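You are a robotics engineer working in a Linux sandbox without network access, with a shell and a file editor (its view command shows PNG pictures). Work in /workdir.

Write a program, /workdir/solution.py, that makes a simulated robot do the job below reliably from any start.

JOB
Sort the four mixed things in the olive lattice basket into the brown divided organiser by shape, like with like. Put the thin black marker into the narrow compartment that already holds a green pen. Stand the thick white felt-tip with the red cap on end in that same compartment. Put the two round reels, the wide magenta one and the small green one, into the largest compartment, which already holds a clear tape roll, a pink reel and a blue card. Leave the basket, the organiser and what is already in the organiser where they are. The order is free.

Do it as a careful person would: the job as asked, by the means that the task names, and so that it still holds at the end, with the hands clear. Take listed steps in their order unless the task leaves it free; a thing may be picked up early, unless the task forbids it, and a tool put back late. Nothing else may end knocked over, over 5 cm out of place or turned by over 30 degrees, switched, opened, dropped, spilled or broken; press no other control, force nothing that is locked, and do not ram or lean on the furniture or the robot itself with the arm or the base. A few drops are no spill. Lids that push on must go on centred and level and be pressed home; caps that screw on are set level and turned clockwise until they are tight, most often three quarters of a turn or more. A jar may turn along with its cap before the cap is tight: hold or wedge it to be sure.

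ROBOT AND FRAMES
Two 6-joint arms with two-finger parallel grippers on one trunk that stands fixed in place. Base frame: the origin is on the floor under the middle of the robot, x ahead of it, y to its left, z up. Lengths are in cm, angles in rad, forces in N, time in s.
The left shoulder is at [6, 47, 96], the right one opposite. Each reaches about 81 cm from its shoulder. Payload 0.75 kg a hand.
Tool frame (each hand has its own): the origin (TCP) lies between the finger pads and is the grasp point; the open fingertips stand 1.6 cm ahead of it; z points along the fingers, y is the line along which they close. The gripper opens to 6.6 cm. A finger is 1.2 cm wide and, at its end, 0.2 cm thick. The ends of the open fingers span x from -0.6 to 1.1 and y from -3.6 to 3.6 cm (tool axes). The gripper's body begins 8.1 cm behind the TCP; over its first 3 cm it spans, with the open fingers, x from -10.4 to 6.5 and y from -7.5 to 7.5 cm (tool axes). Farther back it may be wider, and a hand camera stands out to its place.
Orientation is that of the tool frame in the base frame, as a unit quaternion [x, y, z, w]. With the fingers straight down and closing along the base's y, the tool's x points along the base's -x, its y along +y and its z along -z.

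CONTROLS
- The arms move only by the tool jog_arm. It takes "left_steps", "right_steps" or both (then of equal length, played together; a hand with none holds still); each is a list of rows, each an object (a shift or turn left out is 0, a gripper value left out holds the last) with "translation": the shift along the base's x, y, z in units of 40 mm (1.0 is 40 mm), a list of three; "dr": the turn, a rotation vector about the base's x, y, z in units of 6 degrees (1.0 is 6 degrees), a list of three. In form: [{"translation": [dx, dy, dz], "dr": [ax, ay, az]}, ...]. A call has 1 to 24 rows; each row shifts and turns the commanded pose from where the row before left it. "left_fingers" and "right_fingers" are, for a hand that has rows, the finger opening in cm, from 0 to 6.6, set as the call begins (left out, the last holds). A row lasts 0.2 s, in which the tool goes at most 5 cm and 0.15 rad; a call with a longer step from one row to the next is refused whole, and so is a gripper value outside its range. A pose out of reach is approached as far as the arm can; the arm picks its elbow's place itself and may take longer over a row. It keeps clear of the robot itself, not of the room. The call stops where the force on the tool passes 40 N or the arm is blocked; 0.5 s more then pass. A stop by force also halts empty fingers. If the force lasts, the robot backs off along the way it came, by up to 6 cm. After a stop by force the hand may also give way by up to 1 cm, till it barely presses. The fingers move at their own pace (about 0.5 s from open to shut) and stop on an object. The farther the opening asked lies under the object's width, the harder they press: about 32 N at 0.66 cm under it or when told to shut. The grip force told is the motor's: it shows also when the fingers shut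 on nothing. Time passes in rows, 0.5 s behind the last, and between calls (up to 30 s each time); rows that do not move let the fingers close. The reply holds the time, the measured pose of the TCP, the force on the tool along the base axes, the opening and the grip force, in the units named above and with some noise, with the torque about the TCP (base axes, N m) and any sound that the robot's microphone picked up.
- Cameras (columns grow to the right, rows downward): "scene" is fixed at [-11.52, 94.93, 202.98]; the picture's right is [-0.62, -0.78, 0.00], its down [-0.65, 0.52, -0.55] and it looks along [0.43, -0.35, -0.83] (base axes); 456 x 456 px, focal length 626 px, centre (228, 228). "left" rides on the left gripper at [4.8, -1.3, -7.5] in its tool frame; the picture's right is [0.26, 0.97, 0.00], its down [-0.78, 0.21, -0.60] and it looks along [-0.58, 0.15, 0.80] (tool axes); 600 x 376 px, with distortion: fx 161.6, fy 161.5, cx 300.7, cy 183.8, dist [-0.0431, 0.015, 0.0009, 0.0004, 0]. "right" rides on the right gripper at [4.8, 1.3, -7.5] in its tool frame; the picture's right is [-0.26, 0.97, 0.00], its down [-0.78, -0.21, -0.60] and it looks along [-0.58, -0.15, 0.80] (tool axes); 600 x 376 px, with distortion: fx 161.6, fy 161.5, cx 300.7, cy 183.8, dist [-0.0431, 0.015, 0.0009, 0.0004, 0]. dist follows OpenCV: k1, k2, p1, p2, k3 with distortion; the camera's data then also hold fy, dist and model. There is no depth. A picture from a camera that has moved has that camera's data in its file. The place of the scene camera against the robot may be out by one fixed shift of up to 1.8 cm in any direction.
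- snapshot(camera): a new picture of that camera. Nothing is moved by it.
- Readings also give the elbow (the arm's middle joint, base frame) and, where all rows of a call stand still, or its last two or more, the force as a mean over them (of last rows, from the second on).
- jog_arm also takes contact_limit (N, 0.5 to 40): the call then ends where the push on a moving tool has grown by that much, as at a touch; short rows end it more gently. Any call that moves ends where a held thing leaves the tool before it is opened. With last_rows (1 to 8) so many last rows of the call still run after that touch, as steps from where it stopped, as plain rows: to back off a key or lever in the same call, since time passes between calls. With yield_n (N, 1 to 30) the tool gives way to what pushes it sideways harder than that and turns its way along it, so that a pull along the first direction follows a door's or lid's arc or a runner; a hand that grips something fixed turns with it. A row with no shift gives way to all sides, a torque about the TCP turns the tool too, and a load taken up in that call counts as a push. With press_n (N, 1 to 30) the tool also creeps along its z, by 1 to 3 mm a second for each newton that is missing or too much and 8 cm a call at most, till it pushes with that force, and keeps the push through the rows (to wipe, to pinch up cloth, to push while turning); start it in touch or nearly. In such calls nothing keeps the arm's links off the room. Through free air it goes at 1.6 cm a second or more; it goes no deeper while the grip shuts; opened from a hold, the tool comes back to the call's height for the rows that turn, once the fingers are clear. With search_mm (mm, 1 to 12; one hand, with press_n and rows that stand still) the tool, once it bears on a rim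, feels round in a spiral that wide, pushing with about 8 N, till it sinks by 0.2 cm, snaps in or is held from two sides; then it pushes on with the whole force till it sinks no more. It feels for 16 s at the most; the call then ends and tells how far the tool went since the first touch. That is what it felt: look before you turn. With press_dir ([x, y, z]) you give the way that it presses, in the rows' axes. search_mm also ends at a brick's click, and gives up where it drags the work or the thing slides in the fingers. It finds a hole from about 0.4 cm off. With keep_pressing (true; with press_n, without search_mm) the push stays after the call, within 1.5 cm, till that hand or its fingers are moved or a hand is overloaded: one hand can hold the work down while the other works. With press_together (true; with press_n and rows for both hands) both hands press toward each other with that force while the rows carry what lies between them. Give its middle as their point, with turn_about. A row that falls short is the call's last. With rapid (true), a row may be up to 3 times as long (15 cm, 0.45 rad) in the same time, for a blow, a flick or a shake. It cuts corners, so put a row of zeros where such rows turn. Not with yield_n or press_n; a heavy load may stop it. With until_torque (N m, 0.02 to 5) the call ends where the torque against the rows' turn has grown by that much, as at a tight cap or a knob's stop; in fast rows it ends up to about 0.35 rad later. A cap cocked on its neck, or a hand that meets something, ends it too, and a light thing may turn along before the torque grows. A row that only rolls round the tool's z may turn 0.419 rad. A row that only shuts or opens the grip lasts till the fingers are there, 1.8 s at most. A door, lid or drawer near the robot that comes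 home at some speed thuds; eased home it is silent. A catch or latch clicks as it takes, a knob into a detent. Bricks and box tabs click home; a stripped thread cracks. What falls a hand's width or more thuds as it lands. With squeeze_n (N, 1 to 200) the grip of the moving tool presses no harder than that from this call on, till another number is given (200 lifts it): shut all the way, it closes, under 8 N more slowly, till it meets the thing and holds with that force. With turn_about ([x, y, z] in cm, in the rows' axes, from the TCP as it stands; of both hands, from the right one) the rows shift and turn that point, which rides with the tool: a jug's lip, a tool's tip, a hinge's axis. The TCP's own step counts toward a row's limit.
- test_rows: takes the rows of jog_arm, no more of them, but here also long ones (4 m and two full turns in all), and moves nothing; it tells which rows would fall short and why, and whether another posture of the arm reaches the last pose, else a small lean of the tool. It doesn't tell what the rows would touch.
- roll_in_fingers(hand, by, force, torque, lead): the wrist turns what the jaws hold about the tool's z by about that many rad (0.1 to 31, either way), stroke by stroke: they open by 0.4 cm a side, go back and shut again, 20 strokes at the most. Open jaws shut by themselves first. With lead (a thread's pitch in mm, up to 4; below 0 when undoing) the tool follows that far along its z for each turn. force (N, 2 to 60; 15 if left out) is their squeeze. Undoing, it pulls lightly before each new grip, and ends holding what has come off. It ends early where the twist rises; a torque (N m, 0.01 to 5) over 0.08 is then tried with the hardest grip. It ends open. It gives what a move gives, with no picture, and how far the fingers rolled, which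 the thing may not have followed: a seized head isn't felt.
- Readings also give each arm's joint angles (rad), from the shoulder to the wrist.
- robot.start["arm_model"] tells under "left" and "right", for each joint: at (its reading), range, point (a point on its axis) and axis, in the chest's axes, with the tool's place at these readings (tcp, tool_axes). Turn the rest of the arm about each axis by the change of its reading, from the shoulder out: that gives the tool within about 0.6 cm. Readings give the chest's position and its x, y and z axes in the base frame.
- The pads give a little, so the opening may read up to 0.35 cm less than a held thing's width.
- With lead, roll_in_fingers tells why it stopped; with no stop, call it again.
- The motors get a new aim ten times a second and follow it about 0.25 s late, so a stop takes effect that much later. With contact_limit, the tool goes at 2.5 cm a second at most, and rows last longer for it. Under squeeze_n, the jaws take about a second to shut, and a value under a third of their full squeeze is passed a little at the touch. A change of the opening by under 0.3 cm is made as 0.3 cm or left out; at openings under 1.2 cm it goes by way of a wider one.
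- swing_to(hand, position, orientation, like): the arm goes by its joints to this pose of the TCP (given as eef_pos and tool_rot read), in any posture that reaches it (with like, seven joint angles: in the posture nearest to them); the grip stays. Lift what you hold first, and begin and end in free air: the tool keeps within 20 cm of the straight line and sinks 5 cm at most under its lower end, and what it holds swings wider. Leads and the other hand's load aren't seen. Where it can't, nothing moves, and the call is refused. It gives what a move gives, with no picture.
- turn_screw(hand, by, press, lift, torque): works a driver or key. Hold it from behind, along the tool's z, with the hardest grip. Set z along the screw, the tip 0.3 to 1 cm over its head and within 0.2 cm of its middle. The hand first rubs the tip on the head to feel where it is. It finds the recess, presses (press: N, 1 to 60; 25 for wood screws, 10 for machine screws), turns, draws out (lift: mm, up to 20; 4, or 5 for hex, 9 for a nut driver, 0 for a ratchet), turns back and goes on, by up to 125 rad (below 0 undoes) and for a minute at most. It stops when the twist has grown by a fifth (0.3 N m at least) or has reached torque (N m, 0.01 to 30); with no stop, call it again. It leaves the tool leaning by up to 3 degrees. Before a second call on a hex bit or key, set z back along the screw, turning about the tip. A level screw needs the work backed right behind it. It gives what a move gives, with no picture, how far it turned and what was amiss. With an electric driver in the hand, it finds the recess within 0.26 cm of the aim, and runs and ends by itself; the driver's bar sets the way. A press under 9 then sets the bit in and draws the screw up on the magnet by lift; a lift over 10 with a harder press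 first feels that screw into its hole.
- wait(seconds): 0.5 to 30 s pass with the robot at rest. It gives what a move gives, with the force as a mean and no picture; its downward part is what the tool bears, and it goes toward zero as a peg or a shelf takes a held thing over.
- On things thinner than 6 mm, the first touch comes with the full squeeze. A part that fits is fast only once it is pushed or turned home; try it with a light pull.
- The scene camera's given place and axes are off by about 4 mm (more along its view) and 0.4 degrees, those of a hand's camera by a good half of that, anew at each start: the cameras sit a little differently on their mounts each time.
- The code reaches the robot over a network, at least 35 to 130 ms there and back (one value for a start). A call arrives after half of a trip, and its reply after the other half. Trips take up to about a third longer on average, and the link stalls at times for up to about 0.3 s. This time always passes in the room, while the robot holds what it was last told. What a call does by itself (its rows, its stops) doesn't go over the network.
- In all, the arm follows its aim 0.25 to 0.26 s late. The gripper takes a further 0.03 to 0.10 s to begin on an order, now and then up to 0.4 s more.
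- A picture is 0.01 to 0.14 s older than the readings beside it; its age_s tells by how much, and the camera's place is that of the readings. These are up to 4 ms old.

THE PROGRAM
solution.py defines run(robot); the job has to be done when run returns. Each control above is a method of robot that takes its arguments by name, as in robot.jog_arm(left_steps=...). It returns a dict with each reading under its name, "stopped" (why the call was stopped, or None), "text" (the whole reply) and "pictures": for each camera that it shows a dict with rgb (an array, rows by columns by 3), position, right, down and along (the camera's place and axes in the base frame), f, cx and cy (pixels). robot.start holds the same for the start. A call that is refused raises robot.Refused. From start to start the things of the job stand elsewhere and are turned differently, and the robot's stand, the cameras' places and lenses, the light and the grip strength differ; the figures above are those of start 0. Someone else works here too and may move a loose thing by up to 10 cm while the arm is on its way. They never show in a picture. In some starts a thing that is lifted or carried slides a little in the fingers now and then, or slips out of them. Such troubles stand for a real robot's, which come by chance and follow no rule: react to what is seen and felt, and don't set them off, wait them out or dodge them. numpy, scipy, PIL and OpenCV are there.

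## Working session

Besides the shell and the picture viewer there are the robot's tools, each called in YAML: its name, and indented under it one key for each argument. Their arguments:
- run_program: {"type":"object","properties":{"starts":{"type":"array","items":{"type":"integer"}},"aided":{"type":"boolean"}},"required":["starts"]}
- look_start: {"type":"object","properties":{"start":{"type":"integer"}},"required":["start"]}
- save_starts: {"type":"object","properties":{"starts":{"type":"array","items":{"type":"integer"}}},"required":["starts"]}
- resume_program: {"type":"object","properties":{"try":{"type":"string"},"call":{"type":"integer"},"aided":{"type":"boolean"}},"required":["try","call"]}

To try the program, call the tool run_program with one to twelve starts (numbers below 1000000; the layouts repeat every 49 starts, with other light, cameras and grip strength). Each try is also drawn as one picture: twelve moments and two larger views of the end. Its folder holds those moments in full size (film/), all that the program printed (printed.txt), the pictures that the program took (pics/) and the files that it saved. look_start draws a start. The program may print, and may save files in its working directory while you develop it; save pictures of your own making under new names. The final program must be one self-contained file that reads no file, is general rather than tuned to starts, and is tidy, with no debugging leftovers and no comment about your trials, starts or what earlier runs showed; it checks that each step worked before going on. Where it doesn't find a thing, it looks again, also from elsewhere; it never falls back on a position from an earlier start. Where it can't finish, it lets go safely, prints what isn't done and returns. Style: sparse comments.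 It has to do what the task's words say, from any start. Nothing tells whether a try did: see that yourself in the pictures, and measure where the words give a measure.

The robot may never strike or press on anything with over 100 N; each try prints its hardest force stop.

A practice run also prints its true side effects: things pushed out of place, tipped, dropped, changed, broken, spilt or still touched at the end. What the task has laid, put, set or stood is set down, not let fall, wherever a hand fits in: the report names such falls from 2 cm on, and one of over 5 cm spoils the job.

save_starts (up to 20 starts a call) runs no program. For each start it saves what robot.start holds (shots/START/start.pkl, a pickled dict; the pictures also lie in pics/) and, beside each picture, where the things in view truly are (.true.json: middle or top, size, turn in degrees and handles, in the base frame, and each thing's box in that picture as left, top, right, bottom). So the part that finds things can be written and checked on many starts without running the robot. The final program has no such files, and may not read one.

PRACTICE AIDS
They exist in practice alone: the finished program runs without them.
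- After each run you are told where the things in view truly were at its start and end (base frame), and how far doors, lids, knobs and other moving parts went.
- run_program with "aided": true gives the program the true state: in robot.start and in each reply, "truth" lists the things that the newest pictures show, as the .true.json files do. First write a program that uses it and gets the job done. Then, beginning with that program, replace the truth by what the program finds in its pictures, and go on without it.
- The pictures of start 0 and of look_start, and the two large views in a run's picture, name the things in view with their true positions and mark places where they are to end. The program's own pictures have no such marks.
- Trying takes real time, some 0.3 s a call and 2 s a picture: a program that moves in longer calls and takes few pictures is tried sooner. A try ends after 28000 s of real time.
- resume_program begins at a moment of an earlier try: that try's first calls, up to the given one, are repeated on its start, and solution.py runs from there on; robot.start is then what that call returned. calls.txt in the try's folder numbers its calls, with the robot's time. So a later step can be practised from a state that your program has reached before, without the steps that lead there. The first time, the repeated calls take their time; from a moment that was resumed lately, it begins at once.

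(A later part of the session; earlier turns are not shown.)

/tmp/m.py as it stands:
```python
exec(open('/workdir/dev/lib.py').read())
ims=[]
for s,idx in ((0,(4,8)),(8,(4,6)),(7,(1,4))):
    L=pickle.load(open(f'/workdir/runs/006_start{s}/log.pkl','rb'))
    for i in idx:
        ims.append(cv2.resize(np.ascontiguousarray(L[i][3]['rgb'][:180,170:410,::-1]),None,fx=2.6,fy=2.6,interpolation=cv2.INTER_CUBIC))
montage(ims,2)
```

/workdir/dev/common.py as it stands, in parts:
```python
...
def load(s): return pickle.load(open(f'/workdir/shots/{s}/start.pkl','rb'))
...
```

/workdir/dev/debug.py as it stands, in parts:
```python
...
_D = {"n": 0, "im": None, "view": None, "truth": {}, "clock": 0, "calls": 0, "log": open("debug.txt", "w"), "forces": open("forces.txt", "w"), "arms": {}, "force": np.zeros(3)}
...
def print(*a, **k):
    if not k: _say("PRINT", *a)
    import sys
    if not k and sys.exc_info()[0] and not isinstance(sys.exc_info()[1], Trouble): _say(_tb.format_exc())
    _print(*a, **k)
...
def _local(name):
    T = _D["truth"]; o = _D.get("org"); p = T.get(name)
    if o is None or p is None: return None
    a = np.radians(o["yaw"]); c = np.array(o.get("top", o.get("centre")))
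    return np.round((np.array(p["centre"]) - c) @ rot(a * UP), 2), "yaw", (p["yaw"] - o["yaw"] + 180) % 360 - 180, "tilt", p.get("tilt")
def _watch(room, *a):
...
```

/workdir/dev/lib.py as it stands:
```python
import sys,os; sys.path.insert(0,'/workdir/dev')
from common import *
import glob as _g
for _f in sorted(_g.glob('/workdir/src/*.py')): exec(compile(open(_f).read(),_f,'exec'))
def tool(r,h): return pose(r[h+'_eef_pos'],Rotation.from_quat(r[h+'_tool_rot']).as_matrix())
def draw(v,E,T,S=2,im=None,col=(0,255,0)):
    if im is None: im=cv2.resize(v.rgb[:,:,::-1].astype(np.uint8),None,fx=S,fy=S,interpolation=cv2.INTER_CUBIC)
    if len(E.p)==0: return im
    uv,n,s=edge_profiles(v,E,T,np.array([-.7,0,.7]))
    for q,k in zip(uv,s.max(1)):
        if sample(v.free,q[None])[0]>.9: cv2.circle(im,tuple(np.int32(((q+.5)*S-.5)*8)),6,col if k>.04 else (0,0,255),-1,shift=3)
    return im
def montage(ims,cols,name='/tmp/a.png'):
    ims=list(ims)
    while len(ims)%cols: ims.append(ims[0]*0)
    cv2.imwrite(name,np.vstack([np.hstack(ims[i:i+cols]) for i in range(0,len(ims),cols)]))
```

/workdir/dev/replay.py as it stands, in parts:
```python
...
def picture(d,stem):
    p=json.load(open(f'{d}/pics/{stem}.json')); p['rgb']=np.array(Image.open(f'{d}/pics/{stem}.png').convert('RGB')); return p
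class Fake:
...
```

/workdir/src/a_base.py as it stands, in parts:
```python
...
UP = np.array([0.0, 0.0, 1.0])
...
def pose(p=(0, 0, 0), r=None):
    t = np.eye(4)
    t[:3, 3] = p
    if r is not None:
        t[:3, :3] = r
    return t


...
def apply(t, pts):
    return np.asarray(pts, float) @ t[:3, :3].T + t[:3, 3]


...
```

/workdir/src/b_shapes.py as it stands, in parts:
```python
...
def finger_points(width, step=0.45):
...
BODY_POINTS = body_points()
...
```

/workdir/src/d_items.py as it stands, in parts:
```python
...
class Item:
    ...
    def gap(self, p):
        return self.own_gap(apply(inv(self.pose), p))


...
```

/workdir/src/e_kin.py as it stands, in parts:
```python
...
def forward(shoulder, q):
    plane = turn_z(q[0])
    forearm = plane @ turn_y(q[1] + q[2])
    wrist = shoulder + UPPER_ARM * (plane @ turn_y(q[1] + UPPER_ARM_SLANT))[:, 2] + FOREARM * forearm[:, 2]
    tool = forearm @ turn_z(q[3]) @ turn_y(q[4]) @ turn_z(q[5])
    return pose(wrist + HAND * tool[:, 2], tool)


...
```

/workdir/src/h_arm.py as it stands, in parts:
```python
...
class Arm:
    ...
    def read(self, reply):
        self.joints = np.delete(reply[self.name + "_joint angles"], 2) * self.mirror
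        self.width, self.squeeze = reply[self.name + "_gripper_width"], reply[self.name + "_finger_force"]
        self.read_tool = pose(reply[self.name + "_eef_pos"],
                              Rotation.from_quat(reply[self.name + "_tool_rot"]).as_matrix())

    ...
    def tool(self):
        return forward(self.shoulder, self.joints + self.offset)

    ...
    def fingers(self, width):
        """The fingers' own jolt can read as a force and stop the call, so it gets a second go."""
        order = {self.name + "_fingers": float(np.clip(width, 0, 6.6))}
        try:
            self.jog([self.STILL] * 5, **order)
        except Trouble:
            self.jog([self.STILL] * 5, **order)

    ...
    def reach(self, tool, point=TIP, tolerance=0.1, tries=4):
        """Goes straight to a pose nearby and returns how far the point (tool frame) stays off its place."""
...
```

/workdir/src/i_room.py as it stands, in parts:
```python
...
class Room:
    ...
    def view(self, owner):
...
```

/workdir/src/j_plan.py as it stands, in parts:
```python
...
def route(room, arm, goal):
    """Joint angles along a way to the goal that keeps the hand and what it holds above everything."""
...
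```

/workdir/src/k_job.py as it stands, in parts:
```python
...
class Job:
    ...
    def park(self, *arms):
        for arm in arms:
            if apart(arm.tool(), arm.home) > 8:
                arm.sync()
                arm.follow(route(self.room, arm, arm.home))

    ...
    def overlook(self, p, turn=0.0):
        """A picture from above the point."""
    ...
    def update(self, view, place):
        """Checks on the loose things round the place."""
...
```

```bash
cd /workdir && awk '{split($2,a,"c"); if (a[2]>=225 && a[2]<=368) print}' runs/021_start131/debug.txt | cut -c1-210
```

```text
  432 c225 VIEW 37 left [45.46 18.12 85.01]
  432 c225    held True 0.99  was [-2.33  0.    1.93] [ 0.97 -0.   -0.26] now [-2.33  0.    1.93] [ 0.97 -0.   -0.26] w 0.94 err [-0.84  0.47  0.06] tilt 0.3/0
  432 c225 TAKEN black marker
  432 c225 LAYBY 3.3 [35.75 27.   78.04] 40.4s
  466 c226 TRAVEL left [35.75 27.   82.04] z [-0.26 -0.   -0.97] q [-0.48  0.41  1.87 -0.25  1.04  2.73] left [-0.03  0.12  0.05]
  466 c227 VIEW 38 left [35.88 26.94 81.97]
  466 c227    held True 1.00 ['1.00/0.09', '1.00/0.18'] was [-2.33  0.    1.93] [ 0.97 -0.   -0.26] now [-2.41 -0.01  1.95] [ 0.96 -0.   -0.27] w 0.94 err [-0.65  0.36  0.1 ] tilt 0.9/2
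  466 c227    track organiser True [0.63, None] [33.27 -4.97 76.01]  off [-2.29  0.18  0.15  6.68  1.48 -1.93] 0.2s
  470 c229    reach z 79.3 left [0.11 0.12 0.02] rot 0.1 n 2 lag [-8  6 -5  0  2 -6] F 6 q3 1.88
  472 c230    reach z 77.9 left [ 0.03 -0.03 -0.11] rot 0.2 n 1 lag [-8  1 -1  0  0 -5] F 6 q3 1.89
  472 c230 STATE let_go
  473 c231    fingers 2.09 -> 2.05
  473 c231 LET GO [ -2.77 -32.07   0.47] 
  476 c232    reach z 82.9 left [-0.17 -0.17 -0.24] rot 0.5 n 1 lag [-3 33 15  4 -5  0] F 9 q3 1.87
  476 c232 STATE sort_one
  483 c234 TRAVEL left [32.89 27.04 95.  ] z [ 0. -0. -1.] q [-0.59 -0.02  1.96 -0.13  1.17  0.04] left [-0.07 -0.   -0.15]
  485 c235    fingers 6.60 -> 6.59
  485 c236 VIEW 39 left [32.86 27.13 95.13]
  485 c236    track basket True [0.99] [39.44 15.   76.03]  off [-2.47 -0.2   0.18  6.51  2.41 -1.58] 0.1s
  485 c236    find_thing black marker True ['c0.57/0.53/0.49/0.34', 0.64, 0.34, 1.0, 0.52] [32.19 27.43 76.53] err [-1.31  0.63  0.03] tilt 0.0/0 off [-2.48 -0.18  0.1   6.56  2.46 -1.55] 0.4s
  485 c236    track black marker True [1.0] [32.19 27.44 76.53] err [-1.31  0.64  0.03] tilt 0.0/0 off [-2.49 -0.19  0.07  6.58  2.52 -1.56] 0.1s
  485 c236 GRIP black marker 3.2 left [28.63 27.57 77.81] z [ 0.72 -0.03 -0.69] 2.3600000000000003 2.1s
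  495 c238 TRAVEL left [28.63 27.57 84.81] z [ 0.72 -0.03 -0.69] q [-1.11  0.04  2.63  1.4   0.66 -2.44] left [-0.26  0.05 -0.3 ]
  497 c239    fingers 2.36 -> 2.38
  497 c239    reach z 84.8 left [-0.21 -0.   -0.31] rot 1.2 n 0 lag [ 0 22 -7 -9  0  7] F 14 q3 2.63
  497 c240 VIEW 40 left [28.84 27.55 85.08]
  497 c240    track black marker True [0.88, 0.99] [33.37 27.24 76.53] err [-0.13  0.44  0.03] tilt 0.0/0 off [-2.53 -0.23  0.27  6.47  2.22 -1.59] 0.2s
  497 c240    track basket True [0.8, 0.92] [40.11 15.37 76.04]  off [-2.52  0.1   0.43  7.09  2.36  0.25] 0.3s
  501 c242    reach z 80.8 left [ 0.35 -0.6   0.54] rot 1.6 n 2 lag [-1  5 -5  0 -4 -2] F 5 q3 2.65
  501 c243 VIEW 41 left [29.09 28.22 80.21]
  501 c243    track black marker True [0.98] [33.24 27.44 76.52] err [-0.26  0.64  0.02] tilt 0.1/0 off [-2.4   0.06  0.5   6.48  2.47  0.17] 0.1s
  506 c247    reach z 79.2 left [ 0.06 -0.19  0.07] rot 0.6 n 4 lag [ 7  2  7 -4 -5  8] F 9 q3 2.63
  510 c250    reach z 77.8 left [ 0.01  0.09 -0.19] rot 0.5 n 3 lag [-18  -9  12  -8  13   7] F 39 q3 2.62
  511 c251 STOPPED stopped in row 1 (left hand): the force on the tool passed its limit at 76 N (the readings are from after the stop); the commanded pose is now the measured one 
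  513 c252    fingers 0.00 -> 0.94
  515 c253    reach z 84.8 left [ 0.18  0.41 -0.1 ] rot 1.6 n 1 lag [-1 20  7 -6  7 -9] F 10 q3 2.62
  515 c254 VIEW 42 left [29.19 27.17 84.9 ]
  515 c254    held True 1.00 ['0.71/0.06', '1.00/0.09'] was [-1.66  0.    3.83] [-0.69 -0.    0.72] now [-1.62  0.02  3.91] [-0.63  0.01  0.78] w 0.94 err [-0.49  0.87 -0.17] tilt 5.2/3
  515 c254 TAKEN black marker
  515 c254 STATE stow
  515 c254 PLAN cost 1.0 tilt 41 z [-0.61  0.26 -0.75] [[-10.2, 0.9, 9.9], [-10.2, 0.9, 7.6], [-10.2, 1.1, 5.8], [-10.5, 1.2, 0.9]]
  527 c257 TRAVEL left [33.44 11.58 95.52] z [ 0.61 -0.25 -0.75] q [-1.06  0.07  2.03  0.71  0.58  1.56] left [-0.05 -0.3   0.59]
  527 c258 VIEW 43 left [33.59 11.94 94.9 ]
  527 c258    held True 1.00 ['1.00/0.06', '1.00/0.18'] was [-1.62  0.02  3.91] [-0.63  0.01  0.78] now [-1.57  0.05  3.91] [-0.64  0.01  0.77] w 0.90 err [-0.39  0.97 -0.24] tilt 79.0/78
  530 c259 TRAVEL left [42.44 -4.   93.52] z [ 0.61 -0.25 -0.75] q [-1.02  0.65  1.18  0.5   0.78  1.83] left [-0.8  -0.92  0.6 ]
  530 c260 VIEW 44 left [43.36 -3.03 92.88]
  530 c260    held True 0.91  was [-1.57  0.05  3.91] [-0.64  0.01  0.77] now [-1.57  0.05  3.91] [-0.64  0.01  0.77] w 0.90 err [-0.62  0.82 -0.17] tilt 78.8/78
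  530 c260    track organiser True [0.87, None] [33.25 -4.96 76.01]  off [-2.17  0.24 -0.03  6.94  1.45 -1.31] 0.2s
  533 c262    reach z 93.5 left [0.04 0.07 0.07] rot 0.6 n 2 lag [ 0 28 22  2 -5 -1] F 13 q3 1.17
  538 c266    reach z 91.2 left [-0.15 -0.33  0.04] rot 1.4 n 4 lag [-1 13 -4  0 10  1] F 4 q3 1.19
  538 c267 VIEW 45 left [42.67 -3.71 91.21]
  538 c267    held True 0.98  was [-1.57  0.05  3.91] [-0.64  0.01  0.77] now [-1.57  0.05  3.91] [-0.64  0.01  0.77] w 0.90 err [-0.1   0.46  0.16] tilt 79.2/79
  538 c267    track organiser True [0.95] [33.26 -4.95 76.01]  off [-2.27  0.3  -0.16  6.89  1.56 -1.29] 0.1s
  540 c268    reach z 91.2 left [-0.05 -0.01  0.  ] rot 1.1 n 1 lag [ 0 13 -3  0  6  3] F 3 q3 1.19
  545 c272    reach z 90.3 left [ 0.09 -0.18  0.38] rot 0.7 n 4 lag [ -1  15   8  10   2 -12] F 11 q3 1.23
  546 c273    reach z 89.4 left [-0.02  0.06 -0.08] rot 1.1 n 1 lag [-4 17  2  1  4  0] F 12 q3 1.25
  546 c274 VIEW 46 left [42.61 -3.97 89.49]
  546 c274    held True 0.99  was [-1.57  0.05  3.91] [-0.64  0.01  0.77] now [-1.57  0.05  3.91] [-0.64  0.01  0.77] w 0.90 err [-0.17  0.23  0.28] tilt 77.2/79
  546 c274    track organiser True [0.98] [33.26 -4.96 76.01]  off [-2.25  0.29 -0.06  6.81  1.63 -1.15] 0.1s
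  548 c275    reach z 89.4 left [ 0.02 -0.05  0.07] rot 1.0 n 1 lag [ 1 17  7  0  3  0] F 3 q3 1.25
  553 c279    reach z 88.5 left [ 0.11  0.52 -0.48] rot 0.9 n 4 lag [-1 11  7 -2  9  0] F 21 q3 1.22
  555 c281    reach z 89.4 left [-0.11  0.2  -0.29] rot 1.1 n 2 lag [ 1 13  6 -6  0  1] F 10 q3 1.18
  556 c282    reach z 90.3 left [0.07 0.02 0.03] rot 2.7 n 1 lag [ 0 15  2 -3  7  0] F 24 q3 1.15
  559 c284    reach z 91.2 left [-0.    0.08  0.01] rot 3.1 n 2 lag [-2 15 19  5 -3 -8] F 14 q3 1.12
  562 c286    reach z 93.5 left [-0.2  -0.01 -0.18] rot 0.5 n 2 lag [-3 50 12 -1  1  5] F 8 q3 1.18
  562 c286 DESCEND False
  562 c287 VIEW 47 left [42.67 -3.86 93.69]
  562 c287    held True 1.00  was [-1.57  0.05  3.91] [-0.64  0.01  0.77] now [-1.57  0.05  3.91] [-0.64  0.01  0.77] w 0.90 err [-0.17  0.44  0.27] tilt 78.4/80
  562 c287    track organiser True [0.88, None] [33.25 -4.95 76.01]  off [-2.22  0.37 -0.02  6.81  1.42 -1.22] 0.1s
  562 c287 PLAN cost 0.9 tilt 41 z [-0.61  0.25 -0.75] [[-10.2, 0.9, 9.9], [-10.2, 0.9, 7.6], [-10.2, 1.1, 5.8], [-10.5, 1.2, 0.9]]
  565 c288 TRAVEL left [48.43 -0.46 95.49] z [ 0.61 -0.25 -0.75] q [-0.91  0.63  1.14  0.4   0.77  2.05] left [-0.08  0.01 -0.14]
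  565 c289 VIEW 48 left [48.62 -0.42 95.62]
  565 c289    held True 1.00 ['1.00/0.03', '1.00/0.17'] was [-1.57  0.05  3.91] [-0.64  0.01  0.77] now [-1.56  0.08  3.9 ] [-0.64  0.02  0.77] w 0.90 err [-0.12  0.32  0.12] tilt 77.5/80
  568 c290 TRAVEL left [42.37 -3.96 93.49] z [ 0.61 -0.25 -0.75] q [-1.04  0.65  1.18  0.5   0.79  1.85] left [-0.24 -0.12  0.3 ]
  568 c291 VIEW 49 left [42.7  -3.75 93.01]
  568 c291    held True 0.61  was [-1.56  0.08  3.9 ] [-0.64  0.02  0.77] now [-1.56  0.08  3.9 ] [-0.64  0.02  0.77] w 0.90 err [-0.15  0.34  0.1 ] tilt 78.0/80
  568 c291    track organiser True [0.89, None] [33.25 -4.95 76.01]  off [-2.24  0.26 -0.09  6.76  1.51 -1.37] 0.2s
  572 c294    reach z 93.5 left [-0.05 -0.1  -0.06] rot 1.0 n 3 lag [-1 15 -2 -2  3  1] F 6 q3 1.16
  573 c295    reach z 91.2 left [0.05 0.02 0.12] rot 0.3 n 1 lag [-2 11 -4 -3  5  4] F 8 q3 1.22
  573 c296 VIEW 50 left [42.47 -3.86 91.11]
  573 c296    held True 0.56  was [-1.56  0.08  3.9 ] [-0.64  0.02  0.77] now [-1.56  0.08  3.9 ] [-0.64  0.02  0.77] w 0.90 err [-0.28  0.32  0.2 ] tilt 77.9/80
  573 c296    track organiser True [0.96] [33.24 -4.95 76.01]  off [-2.21  0.31 -0.19  6.75  1.64 -1.23] 0.2s
  576 c298    reach z 91.2 left [-0.05  0.03  0.05] rot 0.4 n 2 lag [ 5 14  6 -7 -3  2] F 10 q3 1.21
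  580 c301    reach z 90.3 left [ 0.01 -0.1   0.02] rot 0.2 n 3 lag [ 5 16 10 -8  1  8] F 20 q3 1.23
  582 c303    reach z 89.4 left [ 0.03 -0.01  0.11] rot 0.4 n 2 lag [-1 11 -2  0  0  2] F 8 q3 1.24
  582 c304 VIEW 51 left [42.48 -4.01 89.3 ]
  582 c304    held True 0.49  was [-1.56  0.08  3.9 ] [-0.64  0.02  0.77] now [-1.56  0.08  3.9 ] [-0.64  0.02  0.77] w 0.90 err [-0.05  0.37  0.29] tilt 78.2/80
  582 c304    track organiser True [0.98] [33.26 -4.95 76.01]  off [-2.25  0.32 -0.09  6.68  1.61 -1.17] 0.2s
  587 c308    reach z 89.4 left [ 0.17 -0.12  0.23] rot 0.7 n 4 lag [ 3 15 10 -5  2  9] F 19 q3 1.23
  591 c311    reach z 88.5 left [0.05 0.05 0.07] rot 1.2 n 3 lag [ 3 16 -6 -3 -2  0] F 6 q3 1.26
  595 c314    reach z 87.6 left [-0.    0.14  0.  ] rot 0.3 n 3 lag [ 5 11  7 -4 -5  5] F 6 q3 1.22
  595 c315 VIEW 52 left [42.54 -4.57 87.63]
  595 c315    held True 0.46  was [-1.56  0.08  3.9 ] [-0.64  0.02  0.77] now [-1.56  0.08  3.9 ] [-0.64  0.02  0.77] w 0.90 err [-0.29  0.29  0.13] tilt 77.9/80
  595 c315    track organiser True [0.97] [33.25 -4.95 76.01]  off [-2.23  0.33 -0.15  6.7   1.64 -1.06] 0.1s
  598 c317    reach z 87.6 left [ 0.08 -0.01  0.02] rot 0.6 n 2 lag [ 2 13 11 -3 -4  5] F 21 q3 1.21
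  603 c321    reach z 86.7 left [ 0.05  0.26 -0.1 ] rot 0.7 n 4 lag [-2 12  8  0 -5 -3] F 8 q3 1.19
  608 c325    reach z 85.8 left [-0.16  0.   -0.08] rot 1.3 n 4 lag [ 0 16 -4  2  4 -5] F 10 q3 1.22
  612 c329    reach z 84.9 left [ 0.13 -0.08  0.13] rot 1.1 n 4 lag [ 2 18 -6  0 -2  5] F 8 q3 1.25
  615 c331    reach z 84.5 left [-0.01  0.1  -0.05] rot 0.9 n 2 lag [ -1  18  -8   6 -11 -11] F 19 q3 1.26
  615 c331 STATE let_go
  617 c332    fingers 2.01 -> 1.98
  617 c332 LET GO [-10.54  -0.48   7.23] 
  619 c333    reach z 87.6 left [ 0.11 -0.24  0.16] rot 0.8 n 1 lag [ 2 49 -7 -3  0  4] F 22 q3 1.38
  619 c333 DESCEND True
  619 c333 STATE check
  634 c337 TRAVEL right [37.04 -6.47 95.  ] z [ 0.06  0.08 -1.  ] q [ 0.92  0.51  1.21 -0.04  1.34 -0.03] left [-0.13 -0.21 -0.15]
  634 c338    MOVED green pen [-0.6 -1.7 -0.5]
  634 c338 VIEW 53 right [37.17 -6.22 95.17]
  634 c338    track organiser True [0.97] [33.25 -4.92 76.01]  off [-0.09 -0.44  0.55  2.09 -0.92  1.13] 0.2s
  634 c338    find_settled magenta reel True [0.81, 0.86] [35.88 -4.16 77.4 ] err [-0.32  0.44  0.  ] tilt 0.3/0 off [-0.09 -0.44  0.55  2.09 -0.92  1.13] 0.3s
  634 c338    find_settled green reel True [1.0, 1.0] [35.26 -5.73 79.21] err [-0.34  0.47  0.01] tilt 0.3/0 off [-0.1  -0.44  0.56  2.1  -0.94  1.13] 0.3s
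  634 c338    find_settled white felt-tip True [0.77, 0.76, 0.79, 0.4, 0.32] [44.6  -1.79 82.73] err [0.2  1.21 0.83] tilt 74.6/133 off [-0.09 -0.44  0.55  2.1  -0.95  1.12] 0.9s
  634 c338    find_thing black marker False ['c0.26/0.22/0.21/0.17', 0.39, 0.31, 0.36, 0.46, 'c0.47/0.45/0.42/0.33', 0.39, 0.31] [43.89 -5.29 80.61] err [-0.91  0.21  0.31] tilt 76.9/65 off [-0.09 -0.44  0.55  
  634 c338 CHECK [('magenta', (array([-2.61, -0.75,  0.8 ]), 'yaw', -156.0, 'tilt', 0)), ('green', (array([-1.99,  0.83,  2.6 ]), 'yaw', 30.0, 'tilt', 0)), ('black', (array([-11.2,   0.3,   3.7]), 'yaw', -102.0
  634 c338 STATE sort_one
  638 c339 TRAVEL right [42.02 -4.82 95.  ] z [ 0.13  0.15 -0.98] q [ 0.86  0.59  1.09 -0.04  1.29 -0.02] left [0.04 0.54 0.25]
  638 c340 VIEW 54 right [42.   -5.29 94.75]
  638 c340    track organiser True [0.98] [33.27 -4.9  76.01]  off [-0.1  -0.42  0.56  2.2  -0.81  1.03] 0.2s
  638 c340    track white felt-tip False [0.52, 0.52] [44.61 -1.78 82.73] err [0.21 1.22 0.83] tilt 74.6/133 off [-0.1  -0.42  0.56  2.2  -0.81  1.03] 0.2s
  638 c340    find_thing white felt-tip False ['c0.56/0.55/0.32/0.27', 0.62, 0.32, None, 0.39, 0.2, 'c0.66/0.33/0.25/0.24', 0.62] None  off [-0.1  -0.42  0.56  2.2  -0.81  1.03] 2.0s
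  642 c341 TRAVEL right [41.66 -4.82 95.  ] z [ 0.13  0.15 -0.98] q [ 0.87  0.59  1.08 -0.04  1.28 -0.02] left [ 0.   -0.07  0.19]
  642 c342 VIEW 55 right [41.7  -4.68 94.85]
  642 c342    track organiser True [0.95] [33.27 -4.89 76.01]  off [-0.14 -0.43  0.57  2.16 -0.81  0.95] 0.2s
  642 c342    find_thing white felt-tip False ['c0.57/0.55/0.25/0.23', None, 0.38, 0.61, 0.3, 0.2, 'c0.70/0.35/0.29/0.23', None] None  off [-0.14 -0.43  0.57  2.16 -0.81  0.95] 3.4s
  658 c345 TRAVEL left [40.25 15.33 95.  ] z [ 0. -0. -1.] q [-0.7   0.41  1.37 -0.12  1.33  0.01] left [-0.18 -0.07  0.27]
  660 c346    fingers 6.60 -> 6.55
  660 c347 VIEW 56 left [40.46 15.27 94.69]
  660 c347    track basket True [1.0] [40.23 15.34 76.04]  off [-2.18  0.25 -0.11  6.94  1.56 -1.03] 0.1s
  660 c347    find_thing white felt-tip False ['c', 'c0.76/0.32/0.10', None, None, None, None, None, None] None  off [-2.18  0.25 -0.11  6.94  1.56 -1.03] 0.1s
  672 c350 TRAVEL right [33.27 -4.9  95.  ] z [ 0.  0. -1.] q [ 1.    0.53  1.16 -0.04  1.45 -0.02] left [ 0.    0.03 -0.26]
  672 c351 VIEW 57 right [33.28 -4.85 95.26]
  672 c351    track organiser True [0.95] [33.32 -4.89 76.01]  off [-0.11 -0.46  0.46  2.3  -0.96  0.85] 0.2s
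  672 c351    find_thing white felt-tip True ['c0.76/0.38/0.31/0.23', 0.66, 0.39, 'c0.85/0.53/0.32/0.30', 0.66, 0.39, 0.69, 0.47] [44.47 -2.54 81.65] err [ 0.07  0.46 -0.25] tilt 47.1/133 off [-0.12 -0.5   0.53
  672 c351    track white felt-tip True [0.99] [44.47 -2.53 81.64] err [ 0.07  0.47 -0.26] tilt 47.1/133 off [-0.12 -0.5   0.53  2.29 -0.94  0.88] 0.1s
  672 c351 GRIP white felt-tip 8.6 right [44.95 -1.28 85.05] z [ 0.11  0.28 -0.96] 2.7 0.9s
  672 c351 GRIP white felt-tip 2.2 right [44.95 -1.28 85.05] z [ 0.11  0.28 -0.96] 2.7 0.1s
  672 c351 LAYBY 9.3 [27.6   5.   78.49] 4.4s
  688 c353 TRAVEL right [44.95 -1.28 92.05] z [ 0.11  0.28 -0.96] q [0.83 0.76 0.91 0.07 1.2  2.72] left [-0.53 -0.24  0.05]
  690 c354    fingers 2.70 -> 2.70
  691 c355    reach z 92.0 left [-0.01  0.01 -0.12] rot 0.9 n 1 lag [ 0 18 -4 -6  1 -2] F 30 q3 0.89
  691 c356 VIEW 58 right [44.89 -1.24 92.19]
  691 c356    track white felt-tip True [0.83, 0.84] [44.35 -2.59 81.77] err [-0.05  0.41 -0.13] tilt 46.2/133 off [-0.21 -0.41  0.51  1.69 -1.21  0.66] 0.2s
  693 c357    reach z 88.2 left [ 0.09 -0.05 -0.28] rot 0.2 n 1 lag [ 0  8 -9 -4  3 -7] F 7 q3 0.98
  693 c358 VIEW 59 right [44.67 -1.24 88.43]
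  693 c358    track white felt-tip True [0.91] [44.29 -2.62 81.82] err [-0.11  0.38 -0.08] tilt 46.4/133 off [-0.23 -0.3   0.42  1.68 -1.18  0.6 ] 0.1s
  698 c362    reach z 86.6 left [-0.01  0.13 -0.01] rot 0.9 n 4 lag [ 3 17  6 -5 -2  4] F 25 q3 1.00
  700 c363    reach z 85.2 left [-0.02  0.08 -0.04] rot 0.5 n 1 lag [ -1  20 -31  -4  22   1] F 8 q3 1.02
  702 c364    fingers 0.00 -> 1.91
  702 c364 reach TROUBLE a pose is out of the arm's range
  702 c364 take TROUBLE a pose is out of the arm's range
  702 c364 PRINT Note: a pose is out of the arm's range.
  704 c365    reach z 91.1 left [ 0.15 -0.02  2.1 ] rot 2.1 n 1 lag [  0  70 -12   1   7 -12] F 9 q3 0.91
  704 c365 LAYBY 9.5 [27.62  5.   78.55] 4.8s
  717 c367 TRAVEL right [27.62  5.   82.55] z [ 0.5  -0.   -0.87] q [ 1.35  0.8   1.2  -0.6   1.1   1.6 ] left [ 0.14  0.1  -0.31]
  717 c368    MOVED pink ribbon [-0.8 -0.6  0. ]
  717 c368    MOVED blue card sheet [-0.2  0.  -0.1]
  717 c368    MOVED narrow tape roll [-0.2 -0.1  0. ]
  717 c368 VIEW 60 right [27.46  4.88 82.87]
  717 c368    held True 0.76 ['0.76/0.33', '0.76/0.41'] was [-2.23  0.    2.91] [ 0.87  0.   -0.5 ] now [-2.06  0.07  3.19] [ 0.85  0.   -0.53] w 1.91 err [0.13 0.49 0.12] tilt 2.3/161
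  717 c368    track organiser True [0.88, None] [33.35 -4.96 76.01]  off [-0.01 -0.34  0.09  1.84 -0.73  0.72] 0.2s
```

View /workdir/runs/021_start131/film.png

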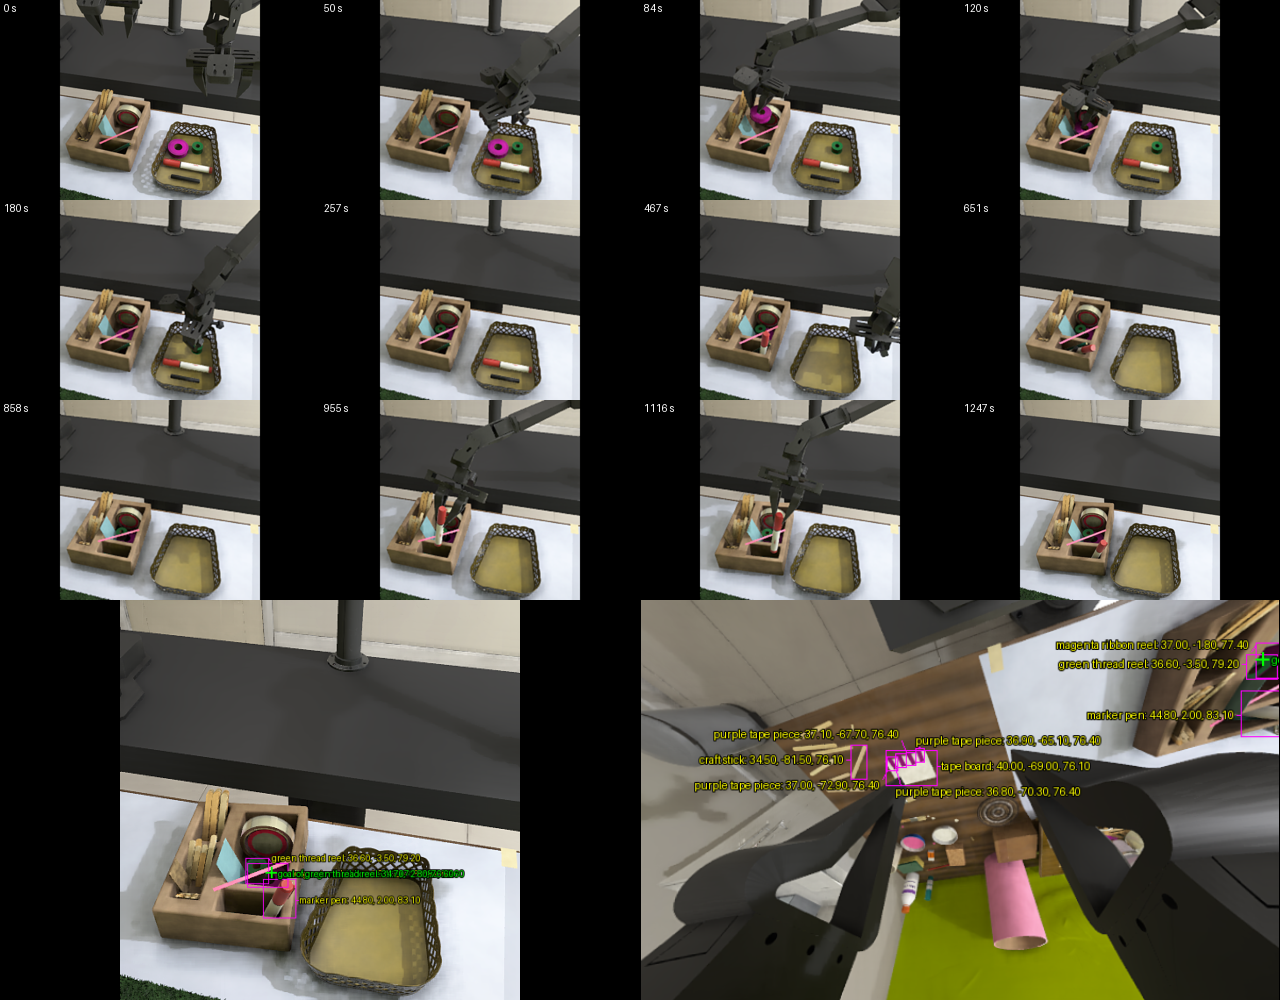

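```bash
cd /workdir && grep -E "CHECK|find_settled white" runs/021_start131/debug.txt | cut -c1-420 | sed 's/array//g' | head -8; awk '$1>=246 && $1<=253' runs/021_start131/forces.txt | awk '{print $1,"F",$10,$11,$12,"T",$13,$14,$15}'; cat dev/m.py; python dev/m.py 021_start131 45 46 51 52
```

```text
  147 c81 CHECK [('magenta', (([-2.61, -0.75,  0.8 ]), 'yaw', -156.0, 'tilt', 0))]
  250 c143 CHECK [('magenta', (([-2.61, -0.75,  0.8 ]), 'yaw', -156.0, 'tilt', 0)), ('green', (([-1.99,  0.83,  2.6 ]), 'yaw', 30.0, 'tilt', 0))]
  367 c207    find_settled white felt-tip True [0.84, 0.85, 0.24, 0.4, 0.28] [44.62 -1.58 83.11] err [ 0.02  0.52 -0.29] tilt 79.0/99 off [-0.14 -0.48  0.45  2.17 -0.92  1.03] 0.9s
  367 c207 CHECK [('magenta', (([-2.61, -0.75,  0.8 ]), 'yaw', -156.0, 'tilt', 0)), ('green', (([-1.99,  0.83,  2.6 ]), 'yaw', 30.0, 'tilt', 0)), ('red', (([-11.06,  -3.11,   6.8 ]), 'yaw', -97.0, 'tilt', 99))]
  634 c338    find_settled white felt-tip True [0.77, 0.76, 0.79, 0.4, 0.32] [44.6  -1.79 82.73] err [0.2  1.21 0.83] tilt 74.6/133 off [-0.09 -0.44  0.55  2.1  -0.95  1.12] 0.9s
  634 c338 CHECK [('magenta', (([-2.61, -0.75,  0.8 ]), 'yaw', -156.0, 'tilt', 0)), ('green', (([-1.99,  0.83,  2.6 ]), 'yaw', 30.0, 'tilt', 0)), ('black', (([-11.2,   0.3,   3.7]), 'yaw', -102.0, 'tilt', 65))]
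 1060 c559    find_settled white felt-tip True [0.21, 0.27, 0.92, 0.14, 0.43] [45.   -0.06 81.33] err [-0.2   0.64 -0.07] tilt 40.3/141 off [-0.18 -0.37  0.44  2.15 -0.87  0.45] 0.8s
 1060 c559 CHECK [('magenta', (([-2.61, -0.64,  0.8 ]), 'yaw', -155.0, 'tilt', 0)), ('green', (([-1.88,  0.97,  2.6 ]), 'yaw', 31.0, 'tilt', 0)), ('black', (([-10.04,   0.4 ,   0.5 ]), 'yaw', -98.0, 'tilt', 0))]
246 F 2.5 -6.6 -4.5 T 0.1 -0.33 -0.01
247 F -2.1 8.3 2.5 T 0.06 -0.26 -0.03
248 F -11.8 9.4 18.8 T 0.19 0.51 0.01
249 F -21.0 7.8 23.9 T 0.57 -0.15 0.32
250 F -23.7 11.8 29.0 T 0.61 -0.29 0.08
251 F 1.7 -0.6 -6.4 T -0.02 -0.09 -0.06
252 F 1.4 -3.1 -0.4 T 0.07 -0.25 -0.01
253 F 0.2 0.4 -9.7 T 0.11 -0.18 0.11
import sys,cv2,numpy as np,glob
d=glob.glob('/workdir/runs/%s*'%sys.argv[1])[0]
ims=[cv2.imread('%s/v%03d.jpg'%(d,int(n))) for n in sys.argv[2:]]
ims=[cv2.resize(i,(752,752)) if i.shape[0]==i.shape[1] else i[:,224:976] for i in ims]
for i,n in zip(ims,sys.argv[2:]): cv2.putText(i,n,(5,25),0,.9,(255,255,255),2)
cols=2 if len(ims)<=4 else 3
while len(ims)%cols: ims.append(ims[0]*0)
im=np.vstack([np.hstack(ims[i:i+cols]) for i in range(0,len(ims),cols)])
if im.shape[1]>1600: im=cv2.resize(im,None,fx=1600/im.shape[1],fy=1600/im.shape[1],interpolation=cv2.INTER_AREA)
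cv2.imwrite('/tmp/a.png',im)
```

View /tmp/a.png

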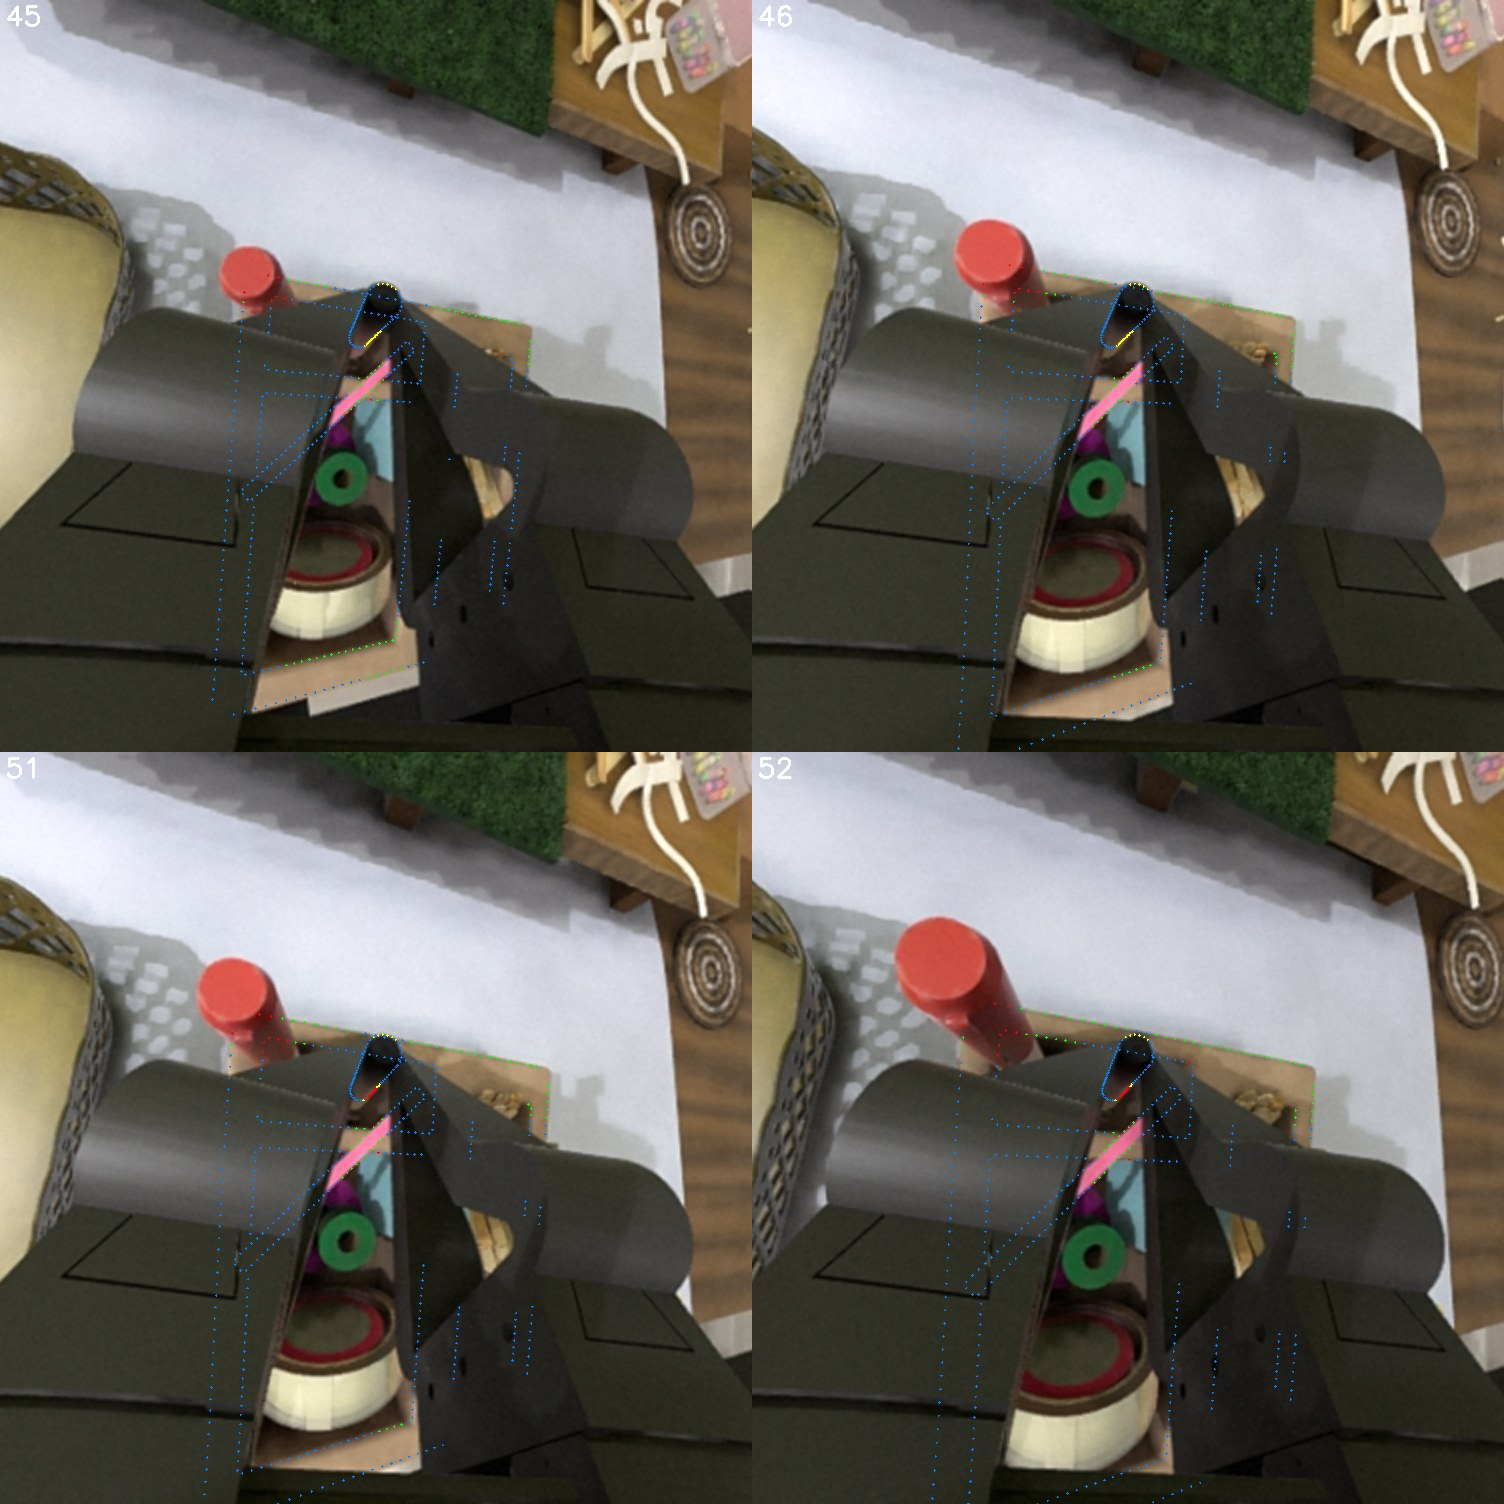

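```bash
cd /workdir && cat dev/exp.py && cat > /tmp/x1.py <<'E'
def experiment(job):
    room=job.room; arm=room.arms[0]
    def say(tag):
        room.view(room.scene); T=dict(_D["truth"]); room.view(arm); T.update(_D["truth"]); _D["truth"]=T; _watch(None)
        print(tag,[(n,_local(n)) for n in ("marker pen","black marker","green pen")])
    say("before")
    arm.fingers(2.0); say("opened")
    arm.reach(arm.tool() @ pose(-4.5 * UP), tolerance=0.35, tries=2); say("away")
E
python dev/exp.py 021_start131 331 /tmp/x1.py
```

```text
# exp.py RUN CALL script.py : solution.py that restores the state of RUN at CALL and runs experiment(job)
import glob,sys,base64,zlib
s=''.join(open(f).read() for f in sorted(glob.glob('/workdir/src/*.py')))+open('/workdir/dev/debug.py').read()
st=open(glob.glob('/workdir/runs/%s*/state_c%s.pkl'%tuple(sys.argv[1:3]))[0],'rb').read()
s+='\nimport base64,zlib\n_STATE=%r\n'%base64.b64encode(zlib.compress(st))+open(sys.argv[3]).read()
s+='\ndef _run(robot):\n    experiment(_restore(robot,_pk.loads(zlib.decompress(base64.b64decode(_STATE)))))\n'
open('/workdir/solution.py','w').write(s);compile(s,'s','exec')
```

resume_program:
  try: "021_start131"
  call: 331
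  aided: true

```text
start 131: the program ran to its end; ended at 623 s after 12 calls; force stops 1, the hardest at 76 N; side effects: none; picture: runs/022_start131/film.png
truly, at the start (base frame, cm): black marker middle [46.0, 15.0, 76.8], turned -90.0 degrees; organiser pen slot top [43.7, -5.7, 76.6], turned -179.0 degrees; marker pen middle [42.0, 15.0, 77.2], turned -90.0 degrees; magenta ribbon reel middle [36.7, 11.5, 77.1], turned -90.0 degrees; organiser big compartment top [33.6, -5.4, 76.6], turned -179.0 degrees; green thread reel middle [35.5, 17.0, 77.3], turned -90.0 degrees; olive lattice basket middle [40.0, 15.0, 78.3], turned -90.0 degrees; narrow tape roll middle [30.6, -5.2, 80.6], turned -89.0 degrees; craft stick middle [29.0, -12.7, 80.6], turned 177.0 degrees; craft stick middle [28.2, -13.9, 80.6], turned 177.0 degrees; craft stick middle [28.5, -13.9, 80.6], turned 177.0 degrees; craft stick middle [28.8, -13.9, 80.6], turned 177.0 degrees; craft stick middle [29.0, -13.9, 80.7], turned 178.0 degrees; pink ribbon reel middle [30.6, -5.2, 80.2], turned -89.0 degrees; long stick offcut middle [36.1, -12.8, 81.7], turned 177.0 degrees; pink ribbon middle [39.7, -5.0, 82.6], its own corners [[43.6, -9.4, 82.6], [44.0, -9.0, 82.6], [35.9, -0.5, 82.6], [35.4, -0.9, 82.6]], 100% lying open
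truly, at the end (base frame, cm): black marker middle [44.5, -4.8, 80.3], turned 61.0 degrees; organiser pen slot top [43.7, -5.7, 76.6], turned -179.0 degrees; marker pen middle [44.8, -2.1, 83.4], turned 71.0 degrees; magenta ribbon reel middle [36.2, -4.6, 77.4], turned 25.0 degrees; organiser big compartment top [33.6, -5.4, 76.6], turned -179.0 degrees; green thread reel middle [35.6, -6.2, 79.2], turned -149.0 degrees; pink ribbon middle [39.7, -4.9, 82.6], its own corners [[43.6, -9.4, 82.6], [44.1, -8.9, 82.6], [35.9, -0.5, 82.6], [35.4, -0.9, 82.6]], 100% lying open; green pen middle [42.8, -4.1, 80.3], turned 87.0 degrees; blue card sheet middle [38.0, -9.1, 80.9], its own corners [[40.6, -7.9, 76.6], [35.6, -7.5, 76.6], [35.4, -10.4, 85.1], [40.4, -10.5, 85.2]], 38% lying open; brown desk organiser middle [35.8, -9.0, 79.3], turned -179.0 degrees; long stick offcut middle [36.9, -12.8, 81.5], turned 177.0 degrees; stick stub middle [42.3, -13.0, 81.2], turned 1.0 degrees; stick stub middle [42.6, -13.0, 81.3], turned -2.0 degrees; stick stub middle [42.9, -13.1, 81.4], turned -2.0 degrees; long stick offcut middle [36.1, -12.8, 81.7], turned 177.0 degrees; narrow tape roll middle [30.6, -5.2, 80.6], turned -89.0 degrees
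before [('marker pen', (array([-11.06,  -3.11,   6.8 ]), 'yaw', -97.0, 'tilt', 99)), ('black marker', (array([-10.49,   0.38,   3.9 ]), 'yaw', -120.0, 'tilt', 79)), ('green pen', (array([-9.22, -1.14,  3.7 ]), 'yaw', -94.0, 'tilt', 45))]
opened [('marker pen', (array([-11.26,  -3.1 ,   6.8 ]), 'yaw', -110.0, 'tilt', 100)), ('black marker', (array([-11.  ,  -0.01,   3.8 ]), 'yaw', -126.0, 'tilt', 71)), ('green pen', (array([-9.22, -1.14,  3.7 ]), 'yaw', -94.0, 'tilt', 45))]
away [('marker pen', (array([-11.26,  -3.1 ,   6.8 ]), 'yaw', -110.0, 'tilt', 100)), ('black marker', (array([-10.91,  -0.41,   3.7 ]), 'yaw', -120.0, 'tilt', 70)), ('green pen', (array([-9.22, -1.14,  3.7 ]), 'yaw', -94.0, 'tilt', 45))]
```

```bash
cd /workdir && cat > /tmp/t2.py <<'E'
exec(open('/workdir/dev/replay.py').read())
def job_at(run,c):
    d=glob.glob('/workdir/runs/'+run)[0]; s=pickle.load(open(f'{d}/state_c{c}.pkl','rb'))
    rb=Fake(); rb.start=dict(load(int(d.split('start')[-1])%49)); rb.start['pictures']={k:picture(d,'000_'+k) for k in ('left','right','scene')}
    job=Job(rb); r=job.room
    for it,p in zip(r.items,s['poses']): it.pose=p
    r.belief.cov,r.scene.place,r.clutter,r.top=s['cov'],s['scene'],np.float64(s['clutter']),np.float64(s['top'])
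    for a,x in zip(r.arms,s['arms']):
        a.__dict__.update(x); a.held=next((t for t in r.things if t.name==x['held']),None)
    job.placed={t for t in r.things if t.name in s['done']}
    for l in open(d+'/forces.txt'):
        l=l.split()
        if int(l[0])<=c:
            a=r.arms[l[1]=='right']; a.joints=np.delete(np.array(l[2:9],float),2)*a.mirror
    return job
E
cat /tmp/t2.py | tail -n +2 >> dev/replay.py; cat > /tmp/t3.py <<'E'
exec(open('/workdir/dev/replay.py').read())
job=job_at('021_start131',333); r=job.room; arm=r.arms[0]; arm.width=2.0
felt=r.things[2]; print(felt.pose[:3,3],felt.pose[:3,2])
path=route(r,arm,arm.home)
for q in [arm.joints+arm.offset]+list(path[:14]):
    t=forward(arm.shoulder,q)
    print(t[:3,3],q,'fing %.2f body %.2f'%(felt.gap(apply(t,finger_points(2.0))).min(),felt.gap(apply(t,BODY_POINTS)).min()))
E
python /tmp/t3.py; awk '$1>=331 && $1<=337' runs/021_start131/forces.txt | cut -c1-150
```

```text
[44.57 -1.57 83.11] [0.02 0.19 0.98]
[39.74 -2.58 87.49] [-1.12  0.65  1.38  0.75  0.7   1.62] fing 2.34 body 7.34
[39.28 -0.86 88.21] [-1.12  0.61  1.43  0.76  0.75  1.51] fing 2.88 body 8.61
[38.84  0.87 88.93] [-1.12  0.57  1.47  0.75  0.79  1.4 ] fing 3.24 body 9.69
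[38.41  2.6  89.65] [-1.12  0.52  1.52  0.75  0.83  1.3 ] fing 3.96 body 10.71
[37.99  4.33 90.37] [-1.12  0.48  1.55  0.73  0.88  1.2 ] fing 5.20 body 11.80
[37.58  6.07 91.09] [-1.12  0.44  1.59  0.71  0.92  1.11] fing 6.84 body 12.42
[37.17  7.82 91.81] [-1.11  0.4   1.63  0.69  0.96  1.03] fing 8.54 body 12.99
[36.78  9.57 92.54] [-1.1   0.36  1.66  0.67  1.    0.95] fing 10.31 body 13.62
[36.39 11.32 93.26] [-1.09  0.31  1.69  0.64  1.03  0.87] fing 12.13 body 14.54
[36.01 13.09 93.99] [-1.07  0.27  1.72  0.61  1.07  0.8 ] fing 13.97 body 15.74
[35.64 14.86 94.72] [-1.05  0.23  1.75  0.58  1.1   0.73] fing 15.83 body 17.21
[35.27 16.64 95.44] [-1.03  0.18  1.78  0.56  1.13  0.66] fing 17.75 body 18.90
[34.9  18.44 96.17] [-1.01  0.14  1.81  0.53  1.16  0.59] fing 19.71 body 19.58
[34.54 20.24 96.89] [-0.98  0.09  1.84  0.5   1.19  0.53] fing 21.72 body 20.33
[34.17 22.05 97.62] [-0.95  0.05  1.86  0.47  1.22  0.47] fing 23.79 body 21.36
331 left 1.044 0.777 0.0 1.262 -0.658 0.618 -1.639 8.7 -16.7 3.3 -0.26 -0.05 -0.1 -1.0428220182720531 0.7586364701237388 1.270758898918377 0.651271032
332 left 1.044 0.777 0.0 1.264 -0.642 0.632 -1.662 -1.2 2.6 2.0 -0.24 -0.14 -0.16 -1.0428220182720531 0.7586364701237388 1.270758898918377 0.651271032
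333 left 1.082 0.649 0.0 1.381 -0.634 0.674 -1.642 9.7 -18.2 -6.2 -0.22 -0.11 -0.18 -1.0847071991726036 0.5990746259007662 1.3884775802204137 0.637828
334 left 0.588 -0.295 0.0 1.991 -0.15 1.375 -0.208 10.0 -8.4 2.4 -0.11 -0.29 -0.11 -0.5775190011793359 -0.32406467826601937 1.9998799618393375 0.14723
335 left -0.271 -0.457 0.0 1.916 0.108 1.648 -0.257 -8.0 -3.1 -9.7 0.21 -0.29 0.09 0.2635670914084191 -0.45412605525219263 1.8967781408274904 -0.11006
336 right 0.867 0.328 0.0 1.447 -0.049 1.292 0.035 -11.8 -15.4 -4.0 0.28 -0.23 -0.01 0.8713174551796027 0.31486334409406386 1.443799867526035 -0.04904
337 right 0.92 0.508 0.0 1.211 -0.04 1.339 -0.026 -14.1 -17.5 -4.1 0.25 -0.28 -0.02 0.9208447115360224 0.49027046265110136 1.2232395007333379 -0.03902
```

```bash
cd /workdir && cat > /tmp/x1.py <<'E'
def experiment(job):
    room=job.room; arm=room.arms[0]
    def say(tag):
        room.view(room.scene); T=dict(_D["truth"]); room.view(arm); T.update(_D["truth"]); _D["truth"]=T; _watch(None)
        print(tag,[(n,_local(n)) for n in ("marker pen","black marker","green pen")])
    say("before")
    room.robot.wait(seconds=10); say("waited")
    job.park(arm); say("parked")
    job.overlook(apply(room.organiser.pose,(-5,0,0))); arm=room.arms[1]; say("above")
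E
python dev/exp.py 021_start131 333 /tmp/x1.py
```

```text
(no output)
```

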